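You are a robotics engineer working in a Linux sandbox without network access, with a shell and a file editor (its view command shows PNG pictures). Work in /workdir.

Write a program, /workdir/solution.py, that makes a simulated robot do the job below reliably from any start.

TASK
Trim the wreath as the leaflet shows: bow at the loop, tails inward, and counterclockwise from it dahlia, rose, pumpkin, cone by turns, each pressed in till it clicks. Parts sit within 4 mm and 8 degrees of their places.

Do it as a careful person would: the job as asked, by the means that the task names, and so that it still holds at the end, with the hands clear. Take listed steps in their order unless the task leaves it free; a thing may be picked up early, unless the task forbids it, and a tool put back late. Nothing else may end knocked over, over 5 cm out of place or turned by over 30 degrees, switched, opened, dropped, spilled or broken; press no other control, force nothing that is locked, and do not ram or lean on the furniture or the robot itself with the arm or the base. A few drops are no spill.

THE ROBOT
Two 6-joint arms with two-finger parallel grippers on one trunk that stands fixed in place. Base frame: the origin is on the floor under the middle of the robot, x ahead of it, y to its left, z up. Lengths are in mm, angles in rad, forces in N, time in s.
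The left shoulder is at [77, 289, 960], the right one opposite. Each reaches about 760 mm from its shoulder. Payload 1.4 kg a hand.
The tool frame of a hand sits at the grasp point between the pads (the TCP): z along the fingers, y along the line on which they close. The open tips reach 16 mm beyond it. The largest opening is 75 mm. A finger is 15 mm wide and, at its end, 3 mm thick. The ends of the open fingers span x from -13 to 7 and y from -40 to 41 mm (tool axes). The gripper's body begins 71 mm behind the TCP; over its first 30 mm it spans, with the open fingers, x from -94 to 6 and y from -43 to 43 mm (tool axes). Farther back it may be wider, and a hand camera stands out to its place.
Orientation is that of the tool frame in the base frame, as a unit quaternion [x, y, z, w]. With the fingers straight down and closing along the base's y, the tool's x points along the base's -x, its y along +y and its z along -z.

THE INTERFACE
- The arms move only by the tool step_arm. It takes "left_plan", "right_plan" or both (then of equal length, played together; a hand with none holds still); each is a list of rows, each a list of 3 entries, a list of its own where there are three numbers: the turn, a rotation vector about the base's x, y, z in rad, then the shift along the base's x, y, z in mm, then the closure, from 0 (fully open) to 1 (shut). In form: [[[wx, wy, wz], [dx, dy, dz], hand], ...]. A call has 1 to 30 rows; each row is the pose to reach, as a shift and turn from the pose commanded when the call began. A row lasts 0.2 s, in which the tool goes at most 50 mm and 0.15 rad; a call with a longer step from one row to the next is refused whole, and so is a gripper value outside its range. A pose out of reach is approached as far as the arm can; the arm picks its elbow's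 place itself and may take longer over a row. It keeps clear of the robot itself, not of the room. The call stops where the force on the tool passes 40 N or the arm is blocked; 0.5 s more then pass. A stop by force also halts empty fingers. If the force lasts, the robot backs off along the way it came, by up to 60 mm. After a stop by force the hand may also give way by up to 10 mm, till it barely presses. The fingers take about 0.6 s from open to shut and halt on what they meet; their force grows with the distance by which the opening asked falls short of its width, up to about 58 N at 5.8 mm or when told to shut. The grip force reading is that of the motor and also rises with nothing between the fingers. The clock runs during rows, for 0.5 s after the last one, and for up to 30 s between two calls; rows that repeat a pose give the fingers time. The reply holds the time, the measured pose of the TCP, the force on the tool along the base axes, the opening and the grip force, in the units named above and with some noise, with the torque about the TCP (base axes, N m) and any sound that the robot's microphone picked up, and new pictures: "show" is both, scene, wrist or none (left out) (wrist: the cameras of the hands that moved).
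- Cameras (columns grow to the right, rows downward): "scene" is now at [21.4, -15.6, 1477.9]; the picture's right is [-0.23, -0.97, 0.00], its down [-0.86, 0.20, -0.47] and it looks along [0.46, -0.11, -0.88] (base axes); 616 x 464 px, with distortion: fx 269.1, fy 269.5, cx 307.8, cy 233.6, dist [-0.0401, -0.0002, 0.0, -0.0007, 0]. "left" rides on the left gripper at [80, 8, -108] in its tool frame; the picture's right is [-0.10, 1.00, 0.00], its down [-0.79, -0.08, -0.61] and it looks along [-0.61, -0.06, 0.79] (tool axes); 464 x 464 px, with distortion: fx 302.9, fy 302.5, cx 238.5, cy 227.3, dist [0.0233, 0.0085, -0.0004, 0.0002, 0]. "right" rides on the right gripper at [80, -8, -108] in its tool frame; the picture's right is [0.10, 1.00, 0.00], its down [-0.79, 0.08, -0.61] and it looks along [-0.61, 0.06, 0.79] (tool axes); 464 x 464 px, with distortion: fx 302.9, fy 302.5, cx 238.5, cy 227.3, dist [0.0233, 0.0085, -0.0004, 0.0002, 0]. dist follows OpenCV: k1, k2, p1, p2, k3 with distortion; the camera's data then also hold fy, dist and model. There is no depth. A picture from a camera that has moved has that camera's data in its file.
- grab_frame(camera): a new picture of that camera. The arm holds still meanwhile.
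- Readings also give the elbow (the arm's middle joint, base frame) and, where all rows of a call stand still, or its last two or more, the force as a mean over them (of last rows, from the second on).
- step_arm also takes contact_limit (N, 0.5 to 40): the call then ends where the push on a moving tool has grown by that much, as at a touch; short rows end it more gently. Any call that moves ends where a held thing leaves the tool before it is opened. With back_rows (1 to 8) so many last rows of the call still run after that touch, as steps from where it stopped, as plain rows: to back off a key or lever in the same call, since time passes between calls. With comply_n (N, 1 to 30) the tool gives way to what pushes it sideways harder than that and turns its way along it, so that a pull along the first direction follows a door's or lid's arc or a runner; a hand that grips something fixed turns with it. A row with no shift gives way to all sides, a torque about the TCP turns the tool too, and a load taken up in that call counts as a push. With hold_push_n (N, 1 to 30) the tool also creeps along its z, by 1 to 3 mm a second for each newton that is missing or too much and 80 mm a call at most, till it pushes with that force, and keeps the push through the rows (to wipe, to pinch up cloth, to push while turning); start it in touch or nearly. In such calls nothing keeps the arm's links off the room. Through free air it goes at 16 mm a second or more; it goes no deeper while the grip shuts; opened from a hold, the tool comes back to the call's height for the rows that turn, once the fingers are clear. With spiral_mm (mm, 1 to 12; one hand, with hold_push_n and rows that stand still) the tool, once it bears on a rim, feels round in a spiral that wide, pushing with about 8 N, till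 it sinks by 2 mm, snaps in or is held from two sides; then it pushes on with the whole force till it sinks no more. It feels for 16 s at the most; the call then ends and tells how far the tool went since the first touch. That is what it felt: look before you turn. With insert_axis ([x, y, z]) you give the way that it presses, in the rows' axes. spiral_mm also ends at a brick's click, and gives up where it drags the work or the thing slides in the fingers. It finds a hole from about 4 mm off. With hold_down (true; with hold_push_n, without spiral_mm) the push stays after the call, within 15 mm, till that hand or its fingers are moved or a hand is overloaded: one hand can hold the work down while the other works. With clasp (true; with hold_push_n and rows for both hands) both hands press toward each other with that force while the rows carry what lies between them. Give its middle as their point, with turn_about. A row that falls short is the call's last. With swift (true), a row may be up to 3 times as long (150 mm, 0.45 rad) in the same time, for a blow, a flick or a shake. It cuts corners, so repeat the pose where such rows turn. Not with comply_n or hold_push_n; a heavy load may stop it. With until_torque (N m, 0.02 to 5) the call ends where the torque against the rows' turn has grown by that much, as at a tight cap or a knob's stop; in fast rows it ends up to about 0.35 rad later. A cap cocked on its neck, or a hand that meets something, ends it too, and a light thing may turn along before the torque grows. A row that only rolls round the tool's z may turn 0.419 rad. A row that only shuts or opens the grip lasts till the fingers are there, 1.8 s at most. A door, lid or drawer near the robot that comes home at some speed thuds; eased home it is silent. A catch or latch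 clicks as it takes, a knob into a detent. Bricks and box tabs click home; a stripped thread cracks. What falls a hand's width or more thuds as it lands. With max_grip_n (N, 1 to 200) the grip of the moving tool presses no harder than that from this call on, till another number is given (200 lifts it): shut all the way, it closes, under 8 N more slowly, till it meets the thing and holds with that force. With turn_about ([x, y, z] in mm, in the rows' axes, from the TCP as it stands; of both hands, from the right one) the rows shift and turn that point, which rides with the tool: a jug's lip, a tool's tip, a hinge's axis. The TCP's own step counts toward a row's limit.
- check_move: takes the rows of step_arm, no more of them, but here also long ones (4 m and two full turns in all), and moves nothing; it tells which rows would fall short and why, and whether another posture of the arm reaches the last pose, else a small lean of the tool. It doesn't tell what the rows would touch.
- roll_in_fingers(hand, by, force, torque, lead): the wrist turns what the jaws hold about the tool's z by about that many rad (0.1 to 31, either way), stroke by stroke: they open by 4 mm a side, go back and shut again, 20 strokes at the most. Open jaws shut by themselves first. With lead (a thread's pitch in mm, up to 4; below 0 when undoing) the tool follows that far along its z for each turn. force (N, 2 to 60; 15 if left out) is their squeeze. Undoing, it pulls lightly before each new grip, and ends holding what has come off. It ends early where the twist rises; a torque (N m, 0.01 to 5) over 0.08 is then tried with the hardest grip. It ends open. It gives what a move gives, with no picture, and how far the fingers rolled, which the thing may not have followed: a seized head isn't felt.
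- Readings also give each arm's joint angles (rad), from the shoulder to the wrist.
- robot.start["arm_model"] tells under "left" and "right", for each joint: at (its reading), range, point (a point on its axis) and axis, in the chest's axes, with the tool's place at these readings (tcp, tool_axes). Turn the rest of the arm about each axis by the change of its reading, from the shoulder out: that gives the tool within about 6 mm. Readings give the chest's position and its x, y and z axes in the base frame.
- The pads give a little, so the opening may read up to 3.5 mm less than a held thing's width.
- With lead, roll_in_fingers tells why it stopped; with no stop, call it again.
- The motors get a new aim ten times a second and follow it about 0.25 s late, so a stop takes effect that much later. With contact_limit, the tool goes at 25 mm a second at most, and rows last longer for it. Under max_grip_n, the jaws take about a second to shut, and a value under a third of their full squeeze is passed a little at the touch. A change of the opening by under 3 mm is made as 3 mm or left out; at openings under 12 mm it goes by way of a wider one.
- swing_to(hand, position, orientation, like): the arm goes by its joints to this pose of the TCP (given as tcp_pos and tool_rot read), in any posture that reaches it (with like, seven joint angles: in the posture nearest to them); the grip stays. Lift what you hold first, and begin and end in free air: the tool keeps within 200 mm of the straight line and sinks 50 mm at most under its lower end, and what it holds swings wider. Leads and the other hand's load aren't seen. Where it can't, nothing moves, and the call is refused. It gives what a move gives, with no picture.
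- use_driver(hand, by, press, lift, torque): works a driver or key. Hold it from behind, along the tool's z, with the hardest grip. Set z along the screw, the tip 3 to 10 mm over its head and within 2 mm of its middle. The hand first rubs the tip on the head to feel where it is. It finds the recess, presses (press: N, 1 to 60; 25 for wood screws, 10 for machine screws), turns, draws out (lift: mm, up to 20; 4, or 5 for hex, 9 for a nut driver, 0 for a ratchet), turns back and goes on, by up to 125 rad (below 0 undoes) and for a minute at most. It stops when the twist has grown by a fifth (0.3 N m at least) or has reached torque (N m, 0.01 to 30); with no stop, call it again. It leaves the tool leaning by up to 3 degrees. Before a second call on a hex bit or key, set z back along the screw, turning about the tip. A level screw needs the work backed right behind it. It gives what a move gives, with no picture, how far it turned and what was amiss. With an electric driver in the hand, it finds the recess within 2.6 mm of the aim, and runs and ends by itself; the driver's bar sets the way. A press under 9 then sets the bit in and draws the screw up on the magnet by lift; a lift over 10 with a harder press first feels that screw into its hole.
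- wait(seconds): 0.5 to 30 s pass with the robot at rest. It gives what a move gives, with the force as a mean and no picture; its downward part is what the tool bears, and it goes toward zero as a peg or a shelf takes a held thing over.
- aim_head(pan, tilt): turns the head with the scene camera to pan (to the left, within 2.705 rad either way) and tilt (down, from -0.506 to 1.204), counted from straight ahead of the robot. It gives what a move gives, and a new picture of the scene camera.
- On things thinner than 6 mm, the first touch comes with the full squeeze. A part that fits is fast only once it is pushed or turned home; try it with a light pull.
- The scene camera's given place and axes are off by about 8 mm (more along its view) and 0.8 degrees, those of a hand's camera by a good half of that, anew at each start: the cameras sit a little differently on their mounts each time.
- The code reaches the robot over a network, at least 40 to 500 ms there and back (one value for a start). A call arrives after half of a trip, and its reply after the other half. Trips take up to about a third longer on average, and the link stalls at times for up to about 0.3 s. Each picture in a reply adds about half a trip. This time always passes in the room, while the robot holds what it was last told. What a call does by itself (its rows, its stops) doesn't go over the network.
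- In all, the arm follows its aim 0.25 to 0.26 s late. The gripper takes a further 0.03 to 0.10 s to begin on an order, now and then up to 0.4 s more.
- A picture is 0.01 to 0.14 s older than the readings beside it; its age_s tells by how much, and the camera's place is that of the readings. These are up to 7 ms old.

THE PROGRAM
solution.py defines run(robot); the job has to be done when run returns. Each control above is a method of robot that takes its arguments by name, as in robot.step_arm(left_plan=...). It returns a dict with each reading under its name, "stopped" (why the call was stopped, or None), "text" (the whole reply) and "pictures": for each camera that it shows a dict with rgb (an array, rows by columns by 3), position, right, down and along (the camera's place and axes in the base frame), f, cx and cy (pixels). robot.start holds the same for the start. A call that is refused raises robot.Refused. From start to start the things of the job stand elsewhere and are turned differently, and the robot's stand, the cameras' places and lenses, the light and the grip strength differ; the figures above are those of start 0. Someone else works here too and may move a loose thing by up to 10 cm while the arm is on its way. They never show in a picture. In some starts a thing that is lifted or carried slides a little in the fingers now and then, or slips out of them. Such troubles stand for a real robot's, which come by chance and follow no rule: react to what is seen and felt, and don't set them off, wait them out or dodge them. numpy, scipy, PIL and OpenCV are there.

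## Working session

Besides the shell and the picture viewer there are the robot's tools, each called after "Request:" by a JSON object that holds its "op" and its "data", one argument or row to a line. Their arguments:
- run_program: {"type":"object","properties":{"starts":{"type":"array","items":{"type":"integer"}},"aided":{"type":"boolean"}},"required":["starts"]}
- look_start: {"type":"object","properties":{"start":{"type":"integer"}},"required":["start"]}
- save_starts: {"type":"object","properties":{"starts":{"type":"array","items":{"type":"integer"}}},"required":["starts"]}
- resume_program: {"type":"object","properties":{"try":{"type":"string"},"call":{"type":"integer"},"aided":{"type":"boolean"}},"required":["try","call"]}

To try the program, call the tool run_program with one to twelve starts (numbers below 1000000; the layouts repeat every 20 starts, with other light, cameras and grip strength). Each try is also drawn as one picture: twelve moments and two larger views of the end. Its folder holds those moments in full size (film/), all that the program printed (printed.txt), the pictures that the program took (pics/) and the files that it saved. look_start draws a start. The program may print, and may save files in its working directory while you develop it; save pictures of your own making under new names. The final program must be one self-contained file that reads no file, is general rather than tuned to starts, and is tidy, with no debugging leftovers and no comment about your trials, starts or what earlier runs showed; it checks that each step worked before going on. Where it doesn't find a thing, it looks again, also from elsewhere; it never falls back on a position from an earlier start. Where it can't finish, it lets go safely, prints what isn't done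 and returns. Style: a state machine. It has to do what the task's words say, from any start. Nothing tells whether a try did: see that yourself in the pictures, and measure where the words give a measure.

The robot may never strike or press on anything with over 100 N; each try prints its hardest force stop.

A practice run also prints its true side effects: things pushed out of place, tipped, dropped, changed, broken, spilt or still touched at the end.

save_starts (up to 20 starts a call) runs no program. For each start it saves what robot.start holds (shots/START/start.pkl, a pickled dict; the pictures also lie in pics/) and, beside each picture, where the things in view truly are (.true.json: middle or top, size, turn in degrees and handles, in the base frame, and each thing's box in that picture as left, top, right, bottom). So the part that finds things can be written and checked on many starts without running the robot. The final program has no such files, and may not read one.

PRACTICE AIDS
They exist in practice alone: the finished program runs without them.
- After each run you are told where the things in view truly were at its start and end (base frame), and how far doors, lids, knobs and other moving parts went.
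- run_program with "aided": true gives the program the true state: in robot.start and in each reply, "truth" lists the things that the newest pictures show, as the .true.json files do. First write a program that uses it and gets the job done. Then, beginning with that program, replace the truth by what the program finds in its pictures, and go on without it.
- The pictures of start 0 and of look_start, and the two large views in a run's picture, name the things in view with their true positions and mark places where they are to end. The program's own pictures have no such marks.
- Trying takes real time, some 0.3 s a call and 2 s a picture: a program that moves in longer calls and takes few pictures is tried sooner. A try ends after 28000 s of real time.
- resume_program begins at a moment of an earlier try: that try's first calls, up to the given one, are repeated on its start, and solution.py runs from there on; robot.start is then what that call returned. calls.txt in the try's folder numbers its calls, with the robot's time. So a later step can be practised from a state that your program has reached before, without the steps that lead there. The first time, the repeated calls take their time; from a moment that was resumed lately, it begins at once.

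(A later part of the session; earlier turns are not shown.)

```bash
cd /workdir && cat src/e_boards.py src/f_room.py
```

```text
# ---------------------------------------------------------------- ring, racks and calibration

RING_INNER, RING_OUTER = 94.0, 166.0
RACK_HALF = np.array([147.0, 67.0])
RACK_DEPTH = 12.0


@dataclass(eq=False)
class Board:
    """A flat wooden thing with a known pattern of holes; where is its x, y and yaw."""
    where: np.ndarray

    def pose(self, where=None):
        where = self.where if where is None else where
        return Pose(np.r_[where[:2], BOARD_Z], axis_turn(2, where[2]))

    def holes(self, where=None):
        return self.pose(where).place(lift(self.PATTERN, 0.0))


class Ring(Board):
    """The wreath: its loop lies on its x axis, and its holes count counterclockwise from there."""
    PATTERN = axis_turn(2, rad(np.r_[0, np.linspace(31, 329, 16)]))[:, :2, 0] * np.r_[130, [142, 118] * 8][:, None]

    @staticmethod
    def outline(xy):
        return np.abs(norm(xy) - (RING_INNER + RING_OUTER) / 2) - (RING_OUTER - RING_INNER) / 2


class Rack(Board):
    PATTERN = np.array(list(itertools.product([-120.0, -40.0, 40.0, 120.0], [-40.0, 40.0])))

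    @staticmethod
    def outline(xy):
        return box_distance(xy, RACK_HALF)


def find_holes(rgb):
    """Pixels of small dark spots that have plain wood all round them."""
    image = blur(rgb.astype(np.float32), 0.7)
    red = image[..., 0]
    dark = red < 0.6 * cv2.morphologyEx(red, cv2.MORPH_CLOSE, disc(15))
    count, labels, stats, _ = cv2.connectedComponentsWithStats(dark.astype(np.uint8))
    found = []
    for label in range(1, count):
        x, y, w, h, area = stats[label]
        if area < 4 or max(w, h) > 36 or min(x, y) < 4 or x + w > rgb.shape[1] - 4 or y + h > rgb.shape[0] - 4:
            continue
        window = np.s_[y - 4:y + h + 4, x - 4:x + w + 4]
        spot = (labels[window] == label).astype(np.uint8)
        r, g, b = image[window][cv2.dilate(spot, disc(4)) > cv2.dilate(spot, disc(2))].T
        level = np.median(r)
        wooden = np.mean((r > 1.25 * b) & (r > 1.06 * g) & (r < 1.8 * g))
        if wooden < 0.9 or np.percentile(r, 8) < 0.78 * level or red[window][spot > 0].min() > 0.55 * level:
            continue
        weight = np.clip((0.9 - red[window] / level) / 0.4, 0, 1) * cv2.dilate(spot, disc(1))
        rows, columns = np.mgrid[window]
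        found.append(np.array([(weight * columns).sum(), (weight * rows).sum()]) / weight.sum())
    return np.array(found).reshape(-1, 2)


def pair_up(spots, expected, slopes):
    """Pairs spots with expected pixels that may be off together, by slopes @ unit noise.

    Returns the evidence over the best rival pairing, the spots' and the pixels' indices.
    """
    count = len(expected)
    flat = slopes.reshape(2 * count, -1)
    start = flat @ flat.T + np.diag(0.35 ** 2 + 0.03 ** 2 * (flat ** 2).sum(1))

    def evidence(mean, cover):
        blocks = cover.reshape(count, 2, count, 2)[np.arange(count), :, np.arange(count)] + 1e-6 * np.eye(2)
        miss = spots[:, None] - mean.reshape(-1, 2)
        square = np.einsum("sni,nij,snj->sn", miss, np.linalg.inv(blocks), miss)
        return np.where(square < 16, 10.0 - 0.5 * np.log(np.linalg.det(blocks)) - square / 2, -np.inf)

    found = {frozenset(): 0.0}
    for seed in map(tuple, np.argwhere(evidence(expected, start) > -6)):
        if any(seed in pairs for pairs in found):
            continue
        mean, cover, pairs, total = expected.ravel(), start, [], 0.0
        gains, pair = evidence(mean, cover), seed
        while not pairs or gains[pair] > 0:
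            total += gains[pair]
            pairs.append(pair)
            rows = slice(2 * pair[1], 2 * pair[1] + 2)
            gain = cover[:, rows] @ np.linalg.inv(cover[rows, rows])
            mean, cover = mean + gain @ (spots[pair[0]] - mean[rows]), cover - gain @ cover[rows]
            gains = evidence(mean, cover)
            gains[[spot for spot, _ in pairs]] = gains[:, [hole for _, hole in pairs]] = -np.inf
            pair = np.unravel_index(gains.argmax(), gains.shape)
        found[frozenset(pairs)] = total
    best = max(found, key=found.get)
    rival = max(total for pairs, total in found.items() if not pairs & best)
    return (found[best] - rival, *np.array(sorted(best), int).reshape(-1, 2).T)


class Calibration:
    """Fits the errors of both arms and the boards' places to the holes and fingertips seen."""
    WOBBLE = rad([0.06, 0.06, 0.06, 0.09, 0.12, 0.09])
    BOARD_SPREAD = [9.0, 9.0, rad(1.5)]

    def __init__(self, models, boards):
        self.models = models
        self.boards = boards
        size = len(ArmModel.PRIOR)
        self.slots = {hand: np.arange(size) + size * i for i, hand in enumerate(HANDS)}
        self.board_slots = 2 * size + np.arange(3 * len(boards))
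        self.mean = self._state()
        self.prior = self.doubt = np.diag(np.r_[ArmModel.SPREAD, ArmModel.SPREAD, self.BOARD_SPREAD * len(boards)] ** 2)
        self.sightings = []

    def _state(self):
        return np.concatenate([self.models[hand].errors for hand in HANDS] + [board.where for board in self.boards])

    def holes(self, nudge=0.0):
        places = (self._state()[self.board_slots] + nudge).reshape(-1, 3)
        return np.concatenate([board.holes(where) for board, where in zip(self.boards, places)])

    def _expect(self, view, fingertips=False):
        """Pixels of all holes (or the fingertips), and their slopes by the state and by this pose's wobble."""
        model = self.models[view.camera]
        steps = model.SPREAD * 1e-3
        errors = model.errors + np.vstack([np.zeros(len(steps)), np.diag(steps)])
        cameras = model.mount(errors) if fingertips else model.tool(view.q, errors) @ model.mount(errors)
        seen = view.pixels(cameras.local(FINGERTIPS if fingertips else self.holes()))
        slopes = np.zeros(seen.shape[1:] + self.mean.shape)
        slopes[..., self.slots[view.camera]] = np.moveaxis(seen[1:] - seen[0], 0, -1) / steps
        if not fingertips:
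            for slot, nudge in zip(self.board_slots, 1e-4 * np.eye(len(self.board_slots))):
                slopes[..., slot] = (view.pixels(cameras[0].local(self.holes(nudge))) - seen[0]) / 1e-4
        return seen[0], slopes, slopes[..., self.slots[view.camera][:6]] * self.WOBBLE

    def match(self, view, needed):
        """The indices of the holes that a hand's picture surely shows, and their pixels."""
        spots = find_holes(view.rgb)
        expected, slopes, wobble = self._expect(view)
        near = np.flatnonzero(view.inside(expected, -60))
        if len(spots) and len(near):
            spread = np.concatenate([slopes @ np.linalg.cholesky(self.doubt), 1.5 * wobble], -1)
            evidence, mine, theirs = pair_up(spots, expected[near], 1.3 * spread[near])
            if evidence > needed:
                return near[theirs], spots[mine]
        return np.zeros(0, int), np.zeros((0, 2))

    def add(self, view, needed=12.0):
        """Takes in a hand's picture and gives it the best pose; tells which holes it showed."""
        indices, pixels = self.match(view, needed)
        if len(indices):
            self.sightings.append((view, indices, pixels, False))
            self.solve()
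        model, q = self.models[view.camera], view.q
        view.tool = model.tool(q)
        if len(indices):
            expected, _, wobble = self._expect(view)
            wobble = 2.0 * wobble[indices].reshape(-1, 6)
            miss = (pixels - expected[indices]).ravel()
            q = q + 2.0 * self.WOBBLE * np.linalg.solve(wobble.T @ wobble + 0.3 ** 2 * np.eye(6), wobble.T @ miss)
        view.pose = model.tool(q) @ model.mount()
        return indices

    def add_fingertips(self, views):
        pixels = find_fingertips(views, self.models[views[0].camera].mount())
        if pixels is not None:
            self.sightings.append((views[0], [0, 1], pixels, True))
            self.solve()
        return pixels is not None

    def solve(self):
        for step in range(2):
            normal = np.linalg.inv(self.prior)
            pull = normal @ (self.mean - self._state())
            for view, indices, pixels, fingertips in self.sightings:
                expected, slopes, wobble = (a[indices].reshape(2 * len(indices), -1) for a in self._expect(view, fingertips))
                noise = (0.7 if fingertips else 0.3) ** 2 * np.eye(len(wobble)) + wobble @ wobble.T
                white = np.linalg.inv(np.linalg.cholesky(noise))
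                miss, slopes = white @ (pixels.ravel() - expected[:, 0]), white @ slopes
                trust = 1 / (1 + (miss / 4) ** 2) if step else np.ones(len(miss))
                normal += slopes.T @ (slopes * trust[:, None])
                pull += slopes.T @ (miss * trust)
            self.doubt = np.linalg.inv(normal)
            state = self._state() + self.doubt @ pull
            for hand in HANDS:
                self.models[hand].errors = state[self.slots[hand]]
            for board, where in zip(self.boards, state[self.board_slots].reshape(-1, 3)):
                board.where = where

    def digest(self):
        """Folds the pictures so far into the prior; the boards may creep a little from here on."""
        self.doubt[self.board_slots, self.board_slots] += np.array([0.4, 0.4, rad(0.15)] * len(self.boards)) ** 2
        self.mean, self.prior, self.sightings = self._state(), self.doubt, []

    def relocate(self, board, where, doubt):
        """A board may have been moved and is now about there."""
        self.digest()
        slots = self.board_slots.reshape(-1, 3)[self.boards.index(board)]
        self.doubt[slots, slots] += np.square([doubt, doubt, doubt / RING_OUTER])
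        board.where = self.mean[slots] = where


FINGERTIPS = np.array([[4.7, -38.7, 16.0], [4.7, 38.7, 16.0]])


def find_fingertips(views, mount):
    """Pixels of the open fingers' ends, from pictures in which only the background changes."""
    image = blur(np.max([view.rgb.max(2) for view in views], 0).astype(np.float32), 0.6)
    found = []
    for tip in FINGERTIPS:
        near, root = views[0].pixels(mount.local([tip, tip + [0.0, 3.0 * np.sign(tip[1]), -20.0]]))
        along = unit(near - root)
        steps = np.arange(-28.0, 28.0, 0.25)
        grid = near + steps[:, None, None] * along + steps[None, :, None] * [along[1], -along[0]]
        patch = sample(image, grid)
        dark = (patch < np.percentile(patch, [3, 50]).mean()).astype(np.uint8)
        _, labels = cv2.connectedComponents(dark)
        finger = labels == np.bincount(labels[0][dark[0] > 0], minlength=1).argmax()
        end = np.flatnonzero(finger.any(1)).max()
        if not dark[0].any() or end > len(steps) - 8:
            return None
        found.append(grid[max(end - 8, 0):end + 1][finger[max(end - 8, 0):end + 1]].mean(0))
    span, expected = np.diff(found, axis=0)[0], np.diff(views[0].pixels(mount.local(FINGERTIPS)), axis=0)[0]
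    return np.array(found) if norm(span - expected) < 0.09 * norm(expected) else None
# ---------------------------------------------------------------- the table, from the head's picture

CELL = 2.0
GRID_X, GRID_Y = np.arange(120.0, 1000.0, CELL), np.arange(-760.0, 760.0, CELL)
GRID = np.stack(np.meshgrid(GRID_X, GRID_Y, indexing="ij"), -1)
BLOCK_HALF = np.array([28.0, 28.0, 13.0])
LEAFLET_WIDTH, LEAFLET_RISE = 420.0, np.array([148.0, 0.0, 265.0])


def lift(xy, z):
    xy = np.asarray(xy, float)
    return np.concatenate([xy, np.full(xy.shape[:-1] + (1,), z)], -1)


def from_above(view, image, z):
    return sample(image, view.project(lift(GRID, z)))


def at_grid(plan, xy):
    return sample(plan, (xy[..., ::-1] - [GRID_Y[0], GRID_X[0]]) / CELL)


def peak(plan):
    index = np.unravel_index(plan.argmax(), plan.shape)
    return GRID[index], plan[index]


def box_distance(local, half):
    beyond = np.abs(local) - half
    return norm(np.maximum(beyond, 0)) + np.minimum(beyond.max(-1), 0)


def in_plan(where, xy):
    """Points of the table's plane in the axes of a thing at (x, y, yaw)."""
    return (xy - where[:2]) @ axis_turn(2, where[2])[:2, :2]


def stencil_fit(plan, outline, size):
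    """For every cell, how well a shape there is filled and has an empty border."""
    distance = outline(square_grid(size, CELL))
    body, border = distance < -3, (distance > 5) & (distance < 17)
    return cv2.filter2D(plan.astype(np.float32), -1, body / body.sum() - border / border.sum(),
                        borderType=cv2.BORDER_CONSTANT)


def square_grid(half, step):
    steps = np.arange(-half, half + step / 2, step)
    return np.stack(np.meshgrid(steps, steps, indexing="ij"), -1)


def fit_dots(dots, sort, centre, yaws):
    """The board of this sort, near a centre, whose holes cover most dark dots."""
    shifts = centre + square_grid(12.0, 1.5).reshape(-1, 2)
    patterns = sort.PATTERN @ np.swapaxes(axis_turn(2, yaws)[:, :2, :2], 1, 2)
    scores = at_grid(dots, shifts[:, None, None] + patterns).mean(-1)
    shift, yaw = np.unravel_index(scores.argmax(), scores.shape)
    return sort(np.r_[shifts[shift], yaws[yaw]])


def traced(board, where, before, after):
    """The place in a later picture of a board that stood there in an earlier one."""
    def patch(view, xy):
        return sample(blur(np.log(np.float32(view.rgb) + 10), 0.8), view.project(lift(where[:2] + xy, BOARD_Z)))
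    near, shifts = square_grid(200.0, 4.0), square_grid(120.0, 4.0)
    scene, best = patch(after, square_grid(320.0, 4.0)), (np.inf, where)
    for yaw in rad(np.arange(-40.0, 40.1, 2.0)):
        mask = np.float32(board.outline(near @ axis_turn(2, where[2] + yaw)[:2, :2]) < 10)
        misfit = cv2.matchTemplate(scene, patch(before, near @ axis_turn(2, yaw)[:2, :2]), cv2.TM_SQDIFF, mask=mask)
        if misfit.min() / mask.sum() < best[0]:
            best = (misfit.min() / mask.sum(), where + np.r_[shifts.reshape(-1, 2)[misfit.argmin()], yaw])
    return best[1]


def find_leaflet(view, ring):
    """The middle of the leaflet's foot and its yaw, from the four edges of the slanted sheet."""
    light = np.log(blur(view.rgb.astype(np.float32).mean(2), 0.7) + 5)
    along, across = np.linspace(0.03, 0.97, 16)[:, None], np.array([0.0, LEAFLET_WIDTH, 0.0])
    edges = [((along - 0.5) * across, -unit(LEAFLET_RISE)), ((along - 0.5) * across + LEAFLET_RISE, unit(LEAFLET_RISE)),
             (along * LEAFLET_RISE + across / 2, unit(across)), (along * LEAFLET_RISE - across / 2, -unit(across))]
    feet = ring.where[:2] + np.array(list(itertools.product(np.arange(170.0, 380, 5), np.arange(-220.0, 220, 5))))
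    best = (-np.inf, None)
    for yaw in rad(np.arange(-22.0, 22.1, 2)):
        sheets = Pose(lift(feet, TABLE_Z), axis_turn(2, yaw))
        steps = [sample(light, view.project(sheets.place(points - 5 * out)))
                 - sample(light, view.project(sheets.place(points + 5 * out))) for points, out in edges]
        scores = np.clip(np.concatenate(steps, 1), -0.2, 0.2).mean(1)
        if scores.max() > best[0]:
            best = (scores.max(), np.r_[feet[scores.argmax()], yaw])
    return best[1]


def strongest_step(profile, places, allowed):
    change = np.convolve(profile, np.r_[np.ones(6), -np.ones(6)], "same")
    return places[np.where(allowed, change, -np.inf).argmax()]


@dataclass
class Room:
    """The fixed things; block and leaflet are (x, y, yaw), wall is a y and front an x."""
    ring: Ring
    racks: list
    block: np.ndarray
    leaflet: np.ndarray
    wall: float
    front: float

    @property
    def boards(self):
        return [self.ring, *self.racks]

    @property
    def left(self):
        """How far to the left the job's things may lie."""
        return max([rack.where[1] for rack in self.racks] + [self.ring.where[1] + 260]) + 215


def find_room(view):
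    """Finds the ring, the racks and the table's bounds; None if no ring is in the picture."""
    top = from_above(view, view.rgb, BOARD_Z).astype(np.float32) + 1
    middle = (np.abs(GRID[..., 0] - 560) < 240) & (np.abs(GRID[..., 1]) < 400)
    plain = top.max(2) < 1.3 * top.min(2)
    top /= np.median(top[middle & plain], 0) if (middle & plain).any() else top.mean()
    red, green, blue = np.moveaxis(top, 2, 0)
    centre, fit = peak(stencil_fit(blue < 0.8 * np.maximum(red, green), Ring.outline, 186))
    if fit < 0.6:
        return None
    dots = np.clip(1 - red / cv2.morphologyEx(red, cv2.MORPH_CLOSE, disc(4)), 0, 0.5)
    wood = (blue < 0.75 * red) & (green > 0.66 * red) & (green < 0.92 * red) & (red > 0.55)
    dots = blur(dots * (blur(wood.astype(np.float32), 2.0) > 0.45), 0.8)
    ring = fit_dots(dots, Ring, centre, rad(np.arange(-180.0, 180)))
    wood &= norm(GRID - ring.where[:2]) > RING_OUTER + 8
    racks = []
    for side in HANDS.values():
        fits = stencil_fit(wood, Rack.outline, 166)
        centre, fit = peak(fits * (np.abs(side * (GRID[..., 1] - ring.where[1]) - 300) < 140))
        if fit > 0.45:
            racks.append(fit_dots(dots, Rack, centre, rad(np.arange(-8.0, 8.1))))
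            wood &= Rack.outline(in_plan(racks[-1].where, GRID)) > 14
    right = min([rack.where[1] - RACK_HALF[1] for rack in racks] + [ring.where[1] - RING_OUTER])
    low = np.log(from_above(view, view.rgb, TABLE_Z).astype(np.float32) + 1)
    beside = low[np.abs(GRID_X - ring.where[0] - 100) < 220]
    warmth = np.percentile(beside[..., 0] - beside[..., 2], 20, 0)
    wall = strongest_step(warmth, GRID_Y, np.abs(GRID_Y - right + 190) < 110)
    before = low[:, np.abs(GRID_Y - ring.where[1]) < 330]
    front = strongest_step(np.median(before[..., 2], 1), GRID_X,
                           (GRID_X > GRID_X[8]) & (GRID_X < ring.where[0] - RING_OUTER - 5))
    wood &= (GRID[..., 0] > front + 15) & (GRID[..., 1] > wall) & (GRID[..., 1] < right)
    block, _ = peak(stencil_fit(wood, lambda xy: box_distance(xy, BLOCK_HALF[:2]), 46))
    return Room(ring, racks, np.r_[block, 0.0], find_leaflet(view, ring), wall, front)
```

```bash
cd /workdir && cat src/g_parts.py src/h_space.py src/i_pilot.py
```

```text
# ---------------------------------------------------------------- the parts

PEG_LENGTH = 14.0


@dataclass
class Piece:
    """A convex piece of a part; rough tells how far the true edge strays from it."""
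    colour: str
    rough: float
    corners: np.ndarray


def turned(colour, rough, *outline):
    """A round piece whose outline lists heights with their radii."""
    spokes = axis_turn(2, np.linspace(0, 2 * np.pi, 24, endpoint=False))[..., 0]
    return Piece(colour, rough, np.concatenate([radius * spokes + height * UP for height, radius in outline]))


def ribbons(corners):
    return [Piece("red", 0.7, np.array(corners, float) * [1, side, 1]) for side in (1, -1)]


PEG = turned("green", 0.15, (0, 0.8), (0.9, 2.1), (3, 3), (PEG_LENGTH, 3))
COLLAR = turned("green", 0.3, (PEG_LENGTH, 7.5), (21, 7.5))
SEPALS = turned("green", 3.0, (21, 9), (27, 6))


class Kind:
    """A sort of part, with the origin at the peg's tip and z up the stem.

    The waist is the height at which the head is gripped, the width what the fingers then read.
    """
    CELL = 1.5

    def __init__(self, name, waist, width, head, leaves=()):
        self.name, self.waist, self.width, self.head = name, waist, width, head
        self.colour = head[0].colour
        self.round = len(head) == 1
        self.pieces = [PEG, COLLAR, *leaves, *head]
        self.corners = np.concatenate([piece.corners for piece in self.pieces])
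        self.low = self.corners.min(0) - 30
        steps = [np.arange(low, high + 30, self.CELL) for low, high in zip(self.low, self.corners.max(0))]
        cells = np.stack(np.meshgrid(*steps, indexing="ij"), -1)
        solid = np.zeros(cells.shape[:3], bool)
        for piece in self.pieces:
            near = ((cells > piece.corners.min(0) - 1) & (cells < piece.corners.max(0) + 1)).all(-1)
            planes = np.unique(ConvexHull(piece.corners).equations.round(4), axis=0)
            solid[near] |= (cells[near] @ planes[:, :3].T + planes[:, 3]).max(1) < 0.4
        outside, inside = ndimage.distance_transform_edt(~solid), ndimage.distance_transform_edt(solid)
        self.distances = (self.CELL * np.where(solid, 0.5 - inside, outside - 0.5)).astype(np.float32)

    def distance(self, local):
        index = np.moveaxis((local - self.low) / self.CELL, -1, 0)
        return ndimage.map_coordinates(self.distances, index, order=1, cval=99.0)

    def spheres(self):
        """Centres and radii of spheres that fill the part."""
        spheres = [(0, 0, 3, 4), (0, 0, 10, 4), (0, 0, 17, 9)]
        for piece in self.head:
            middle = (piece.corners.min(0) + piece.corners.max(0)) / 2
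            spheres.append((*middle, norm(piece.corners - middle).max()))
        return np.array(spheres)[:, :3], np.array(spheres)[:, 3]


DAHLIA = Kind("dahlia", 30.0, 46.0, [turned("red", 2.5, (25, 8), (27, 20), (32, 21), (38, 15), (42, 6))], [SEPALS])
ROSE = Kind("rose", 37.0, 38.0, [turned("pale", 3.0, (26, 7), (28, 12), (32, 17), (39, 20), (44, 15), (47, 8))], [SEPALS])
PUMPKIN = Kind("pumpkin", 35.0, 41.0, [turned("orange", 0.8, (20, 9), (21.5, 14), (24, 18), (29, 21), (35, 22), (41, 20.5),
                                              (46, 16.5), (49, 10))])
CONE = Kind("cone", 42.0, 41.0, [turned("brown", 2.0, (21, 9), (27, 16), (36, 19.5), (48, 19), (58, 15), (66, 9), (70, 3))])
KNOT = Piece("red", 0.5, np.array([(x, y, z) for inset, heights in ((0, (24, 39.5)), (3, (21, 42.5))) for z in heights
                                   for a, b in ((10.4 - inset, 5.8 - inset), (7.4 - inset, 8.8 - inset))
                                   for x in (a, -a) for y in (b, -b)], float))
LOOPS = ribbons([(side * half, y, z) for y, half, *heights in ((8, 8.5, 26.7, 35.4), (24, 14.9, 24, 40.2),
                                                               (36, 18.3, 24.5, 39.8), (42.1, 18.8, 30, 33))
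                 for side in (1, -1) for z in heights])
TAILS = [piece for edge in (((-9.3, -1.1), (-49.2, 8.4)), ((-6.1, 12.3), (-43.6, 26.9)))
         for piece in ribbons([(x, y, z) for x, y in (*edge, (-41.7, 15.8), (-7.7, 5.6)) for z in (23.2, 24.2)])]
BOW = Kind("bow", 33.0, 21.0, [KNOT, *LOOPS, *TAILS])
KINDS = [DAHLIA, ROSE, PUMPKIN, CONE, BOW]
HOLE_KINDS = [BOW] + [DAHLIA, ROSE, PUMPKIN, CONE] * 4


@dataclass(eq=False)
class Part:
    """A part and its pose, on the table or in a hand's frame."""
    kind: Kind
    pose: Pose

    @property
    def middle(self):
        return self.pose.place(self.kind.waist * UP)

    @property
    def axis(self):
        return self.pose.rot[:, 2]

    def distance(self, points):
        return self.kind.distance((points - self.pose.pos) @ self.pose.rot)

    def on(self, pose):
        """The same part, given in the frame around this pose."""
        return Part(self.kind, pose @ self.pose)

    def nudged(self, step):
        """Turned about its middle by step[:3] and shifted by step[3:]."""
        rot = turn(step[:3]) @ self.pose.rot
        return Part(self.kind, Pose(self.middle + step[3:] - self.kind.waist * rot[:, 2], rot))


def same_place(part, other):
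    return part.kind is other.kind and norm((part.middle - other.middle)[:2]) < 30


def seated(ring, hole):
    """The part that belongs in a hole of the ring, at its place."""
    return Part(HOLE_KINDS[hole], Pose(ring.holes()[hole] - PEG_LENGTH * UP, ring.pose().rot))
# ---------------------------------------------------------------- free space

CLUTTER_Z = 822.0
PLATE_MIDDLE, PLATE_HALF = np.array([50.0, 0.0, 870.0]), np.array([114.0, 412.0, 24.0])
FINGER_SECTIONS = np.array([[16, -6, 6, 2.5], [0, -20, 7, 6], [-20, -38, 8, 11], [-40, -57, 9, 20],
                            [-50, -88, 10, 24], [-66, -92, 11, 24]], float)


def finger_spheres():
    spheres = []
    for z in (14.5, 10.5, 6, 1, -5, -12, -20, -30, -42, -57):
        low, high, thick = (np.interp(-z, -FINGER_SECTIONS[:, 0], column) for column in FINGER_SECTIONS.T[1:])
        count = 2 + int((high - low - thick) / max(6.0, 1.1 * thick))
        spheres += [(x, thick / 2, z, thick / 2) for x in np.linspace(low + thick / 2, high - thick / 2, count)]
    return np.array(spheres)


FINGER = finger_spheres()
PALM = np.array([(x, y, -75, 16) for x in (-80, -56, -32, -8) for y in (-28, 0, 28)]
                + [(-44, 0, z, 33) for z in (-100, -125, -150)]
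                + [(-85, 0, -97, 20), (88, 0, -118, 25), (55, 0, -117, 14), (30, 0, -117, 14), (5, 0, -117, 14)], float)


def hand_spheres(opening, load=None):
    """Centres and radii of spheres that fill a hand and what it holds, in the tool's frame."""
    spheres = np.vstack([FINGER, FINGER * [1, -1, 1, 1], PALM])
    if load is not None:
        centres, radii = load.kind.spheres()
        spheres = np.vstack([spheres, np.c_[load.pose.place(centres), radii]])
    slides = np.zeros((len(spheres), 3))
    slides[:2 * len(FINGER), 1] = np.repeat([0.5, -0.5], len(FINGER))
    return spheres[:, :3] + np.multiply.outer(opening, slides), spheres[:, 3]


def link_spheres(hand, q):
    """Centres and radii of spheres that fill the arm behind the hand."""
    shoulder, elbow, wrist, flange = np.moveaxis(forward(hand, q)[1], -2, 0)
    across = np.cross(UP, wrist - arm_base(hand))
    motor = flange + 62.0 * unit(np.cross(flange - wrist, across))
    centres = [flange, motor, wrist, elbow, (shoulder + elbow) / 2] + [wrist + s * (elbow - wrist) for s in (.25, .5, .75)]
    return np.stack(centres, -2), np.array([45.0, 42.0, 64.0, 66.0, 50.0, 52.0, 52.0, 52.0])


def arm_spheres(model, q, opening, load=None):
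    centres, radii = hand_spheres(opening, load)
    links, link_radii = link_spheres(model.hand, q)
    return np.concatenate([model.tool(q).place(centres), links], -2), np.r_[radii, link_radii]


def sphere_gaps(centres, radii, others, other_radii):
    """The smallest gap between two sets of spheres."""
    square = ((centres ** 2).sum(-1)[..., :, None] + (others ** 2).sum(-1)[..., None, :]
              - 2 * centres @ np.swapaxes(others, -1, -2))
    return (np.sqrt(np.maximum(square, 0)) - radii[:, None] - other_radii).min((-1, -2))


def own_arm_gap(hand, q, centres, radii):
    """Between the palm, as part of an arm's spheres, and the foot and upper link of that arm."""
    palm = slice(2 * len(FINGER), 2 * len(FINGER) + len(PALM))
    shoulder, elbow = np.moveaxis(forward(hand, q)[1], -2, 0)[:2]
    links = np.stack([shoulder - 60 * UP, shoulder, shoulder + (elbow - shoulder) / 3], -2)
    return sphere_gaps(centres[..., palm, :], radii[palm], links, np.array([72.0, 72.0, 60.0]))


def room_distance(room, points):
    """To the wall, the leaflet, the robot's own plate and whatever stands on the next table."""
    x, y = np.moveaxis(in_plan(room.leaflet, points[..., :2]), -1, 0)
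    rise, z = unit(LEAFLET_RISE), points[..., 2] - TABLE_Z
    leaflet = np.maximum.reduce([z * rise[0] - x * rise[2], np.abs(y) - LEAFLET_WIDTH / 2, z - LEAFLET_RISE[2]]) - 12
    neighbour = np.maximum(room.left - points[..., 1], z - 170)
    return np.minimum.reduce([points[..., 1] - room.wall, leaflet, neighbour,
                              box_distance(points - PLATE_MIDDLE, PLATE_HALF)])


def table_distance(room, points):
    """To the table and the boards on it."""
    xy, z = points[..., :2], points[..., 2]
    block = np.maximum(box_distance(in_plan(room.block, xy), BLOCK_HALF[:2]), z - TABLE_Z - 2 * BLOCK_HALF[2])
    boards = [np.maximum(board.outline(in_plan(board.where, xy)), z - BOARD_Z) for board in room.boards]
    return np.minimum.reduce([z - TABLE_Z, block, *boards])


def parts_distance(parts, points):
    flat = points.reshape(-1, 3)
    distance = np.full(len(flat), 99.0)
    low = np.flatnonzero(flat[:, 2] < CLUTTER_Z + 40)
    x, y = flat[low, :2].T
    for part in parts:
        close = low[(np.abs(x - part.middle[0]) < 80) & (np.abs(y - part.middle[1]) < 80)]
        distance[close] = np.minimum(distance[close], part.distance(flat[close]))
    return distance.reshape(points.shape[:-1])
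# ---------------------------------------------------------------- finding ways and viewpoints

REST = np.array([0.0, -0.25, 1.65, 0.2, np.pi / 2, 0.0])


def grid_of(*axes):
    return [values.ravel() for values in np.meshgrid(*axes, indexing="ij")]


def in_open_view(local):
    """Whether points in a hand camera's axes fall into the picture and clear of the open hand."""
    x, y = np.moveaxis(local[..., :2] / np.maximum(local[..., 2:], 1e-3), -1, 0)
    return (np.abs(x) < 0.68) & (y > -0.68) & ((y < -0.16) | ((np.abs(x) < 0.18) & (y < 0.3)))


class Pilot:
    """Moves the arms through the free air above the things on the table."""

    def __init__(self, body):
        self.body = body
        self.room = None
        self.loads = dict.fromkeys(HANDS)

    def spheres(self, hand, q=None, opening=None):
        return arm_spheres(self.body.models[hand], self.body.q(hand) if q is None else q,
                           self.body.width(hand) if opening is None else opening, self.loads[hand])

    def air(self, hand, q, opening=None, mind_other=True):
        """The room that an arm has at these joint angles."""
        if q.ndim > 1 and len(q) > 200:
            return np.concatenate([self.air(hand, some, opening, mind_other) for some in np.array_split(q, 2)])
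        centres, radii = self.spheres(hand, q, opening)
        distance = np.minimum(centres[..., 2] - CLUTTER_Z, room_distance(self.room, centres))
        room = np.minimum((distance - radii).min(-1), own_arm_gap(hand, q, centres, radii))
        if mind_other:
            room = np.minimum(room, sphere_gaps(centres, radii, *self.spheres(OTHER[hand])))
        return room

    def _free(self, hand, start, goal, margin):
        """Whether the straight way in joint space keeps the margin, or at least what its ends have."""
        shares = np.linspace(0, 1, 3 + int(np.abs(goal - start).max() / 0.045))[:, None]
        room = self.air(hand, start + shares * (goal - start))
        along = np.abs(goal - start).max() * shares[:, 0]
        needed = np.minimum.reduce([room[0] - 2 + 40 * along, room[-1] - 2 + 40 * along[::-1], np.full(len(room), margin)])
        return (room >= needed).all()

    def way(self, hand, goal, margin=12.0):
        """Joint angles to pass on a free way to the goal, or None.

        Short steps into roomier air branch out from both ends, till two branches see each other.
        """
        trees = [[self.body.q(hand)]], [[goal]]
        pair, random = [tree[0] for tree in trees], np.random.default_rng(0)
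        for attempt in range(240):
            if pair and self._free(hand, pair[0][-1], pair[1][-1], margin):
                return self._shortened(hand, pair[0] + pair[1][::-1], margin)
            mine, theirs = trees if attempt % 2 else trees[::-1]
            branch, pair = mine[int(len(mine) * random.uniform() ** 0.5)], None
            stops = branch[-1] + random.uniform(0.02, 0.35, (32, 1)) * random.normal(size=(32, 6))
            stops = np.clip(stops, JOINT_LOW + 0.02, JOINT_HIGH - 0.02)
            worth = np.minimum(self.air(hand, stops), 30.0 + attempt) - 25 * norm(stops - theirs[0][0])
            for stop in stops[np.argsort(-worth)[:3]]:
                if self.air(hand, stop) > min(margin, self.air(hand, branch[-1])) and self._free(hand, branch[-1], stop, margin):
                    mine.append(branch + [stop])
                    pair = [mine[-1], min(theirs, key=lambda other: norm(other[-1] - stop))][::1 if attempt % 2 else -1]
                    break
        return None

    def _shortened(self, hand, stops, margin):
        way, here = [], 0
        while here < len(stops) - 1:
            here = next(far for far in range(len(stops) - 1, here, -1)
                        if far == here + 1 or self._free(hand, stops[here], stops[far], margin))
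            way.append(stops[here])
        return way

    def travel(self, hand, goal, pace=1.0):
        """Goes to these joint angles; tells whether it got there."""
        for attempt in range(2):
            way = self.way(hand, goal) if self.air(hand, goal, mind_other=False) > -3 else None
            if way is None or self.body.follow(hand, way, pace=pace, rest=1):
                return False
            if np.abs(self.body.q(hand) - goal).max() < 0.045:
                return True
        return False

    def rest(self, hand):
        if np.abs(self.body.q(hand) - REST).max() < 0.06:
            return True
        return self.travel(hand, REST) if self.room else not self.body.follow(hand, [REST])

    def viewpoints(self, hand, target, distances, margin=12.0, mind_other=True):
        """Joint angles and camera poses from which the open hand's camera sees a point."""
        model = self.body.models[hand]
        swing, lean, roll, distance, drop = grid_of(rad(np.arange(-90, 91, 18)), rad(np.arange(-20, 81, 10)),
                                                    rad(np.arange(-90, 91, 30)), distances, [0.42, 0.2])
        rot = leaning(outward(hand, target) + swing, lean, roll)
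        mount = model.mount()
        sight = unit(np.c_[0 * drop, -drop, 1 + 0 * drop]) * distance[:, None]
        tools = Pose(target - apply(rot, mount.place(sight)), rot)
        q = model.joints(tools)
        good = np.flatnonzero((joint_room(q) > 0.03) & (tools.pos[:, 2] > CLUTTER_Z))
        good = good[self.air(hand, q[good], mind_other=mind_other) > margin]
        return q[good], tools[good] @ mount
```

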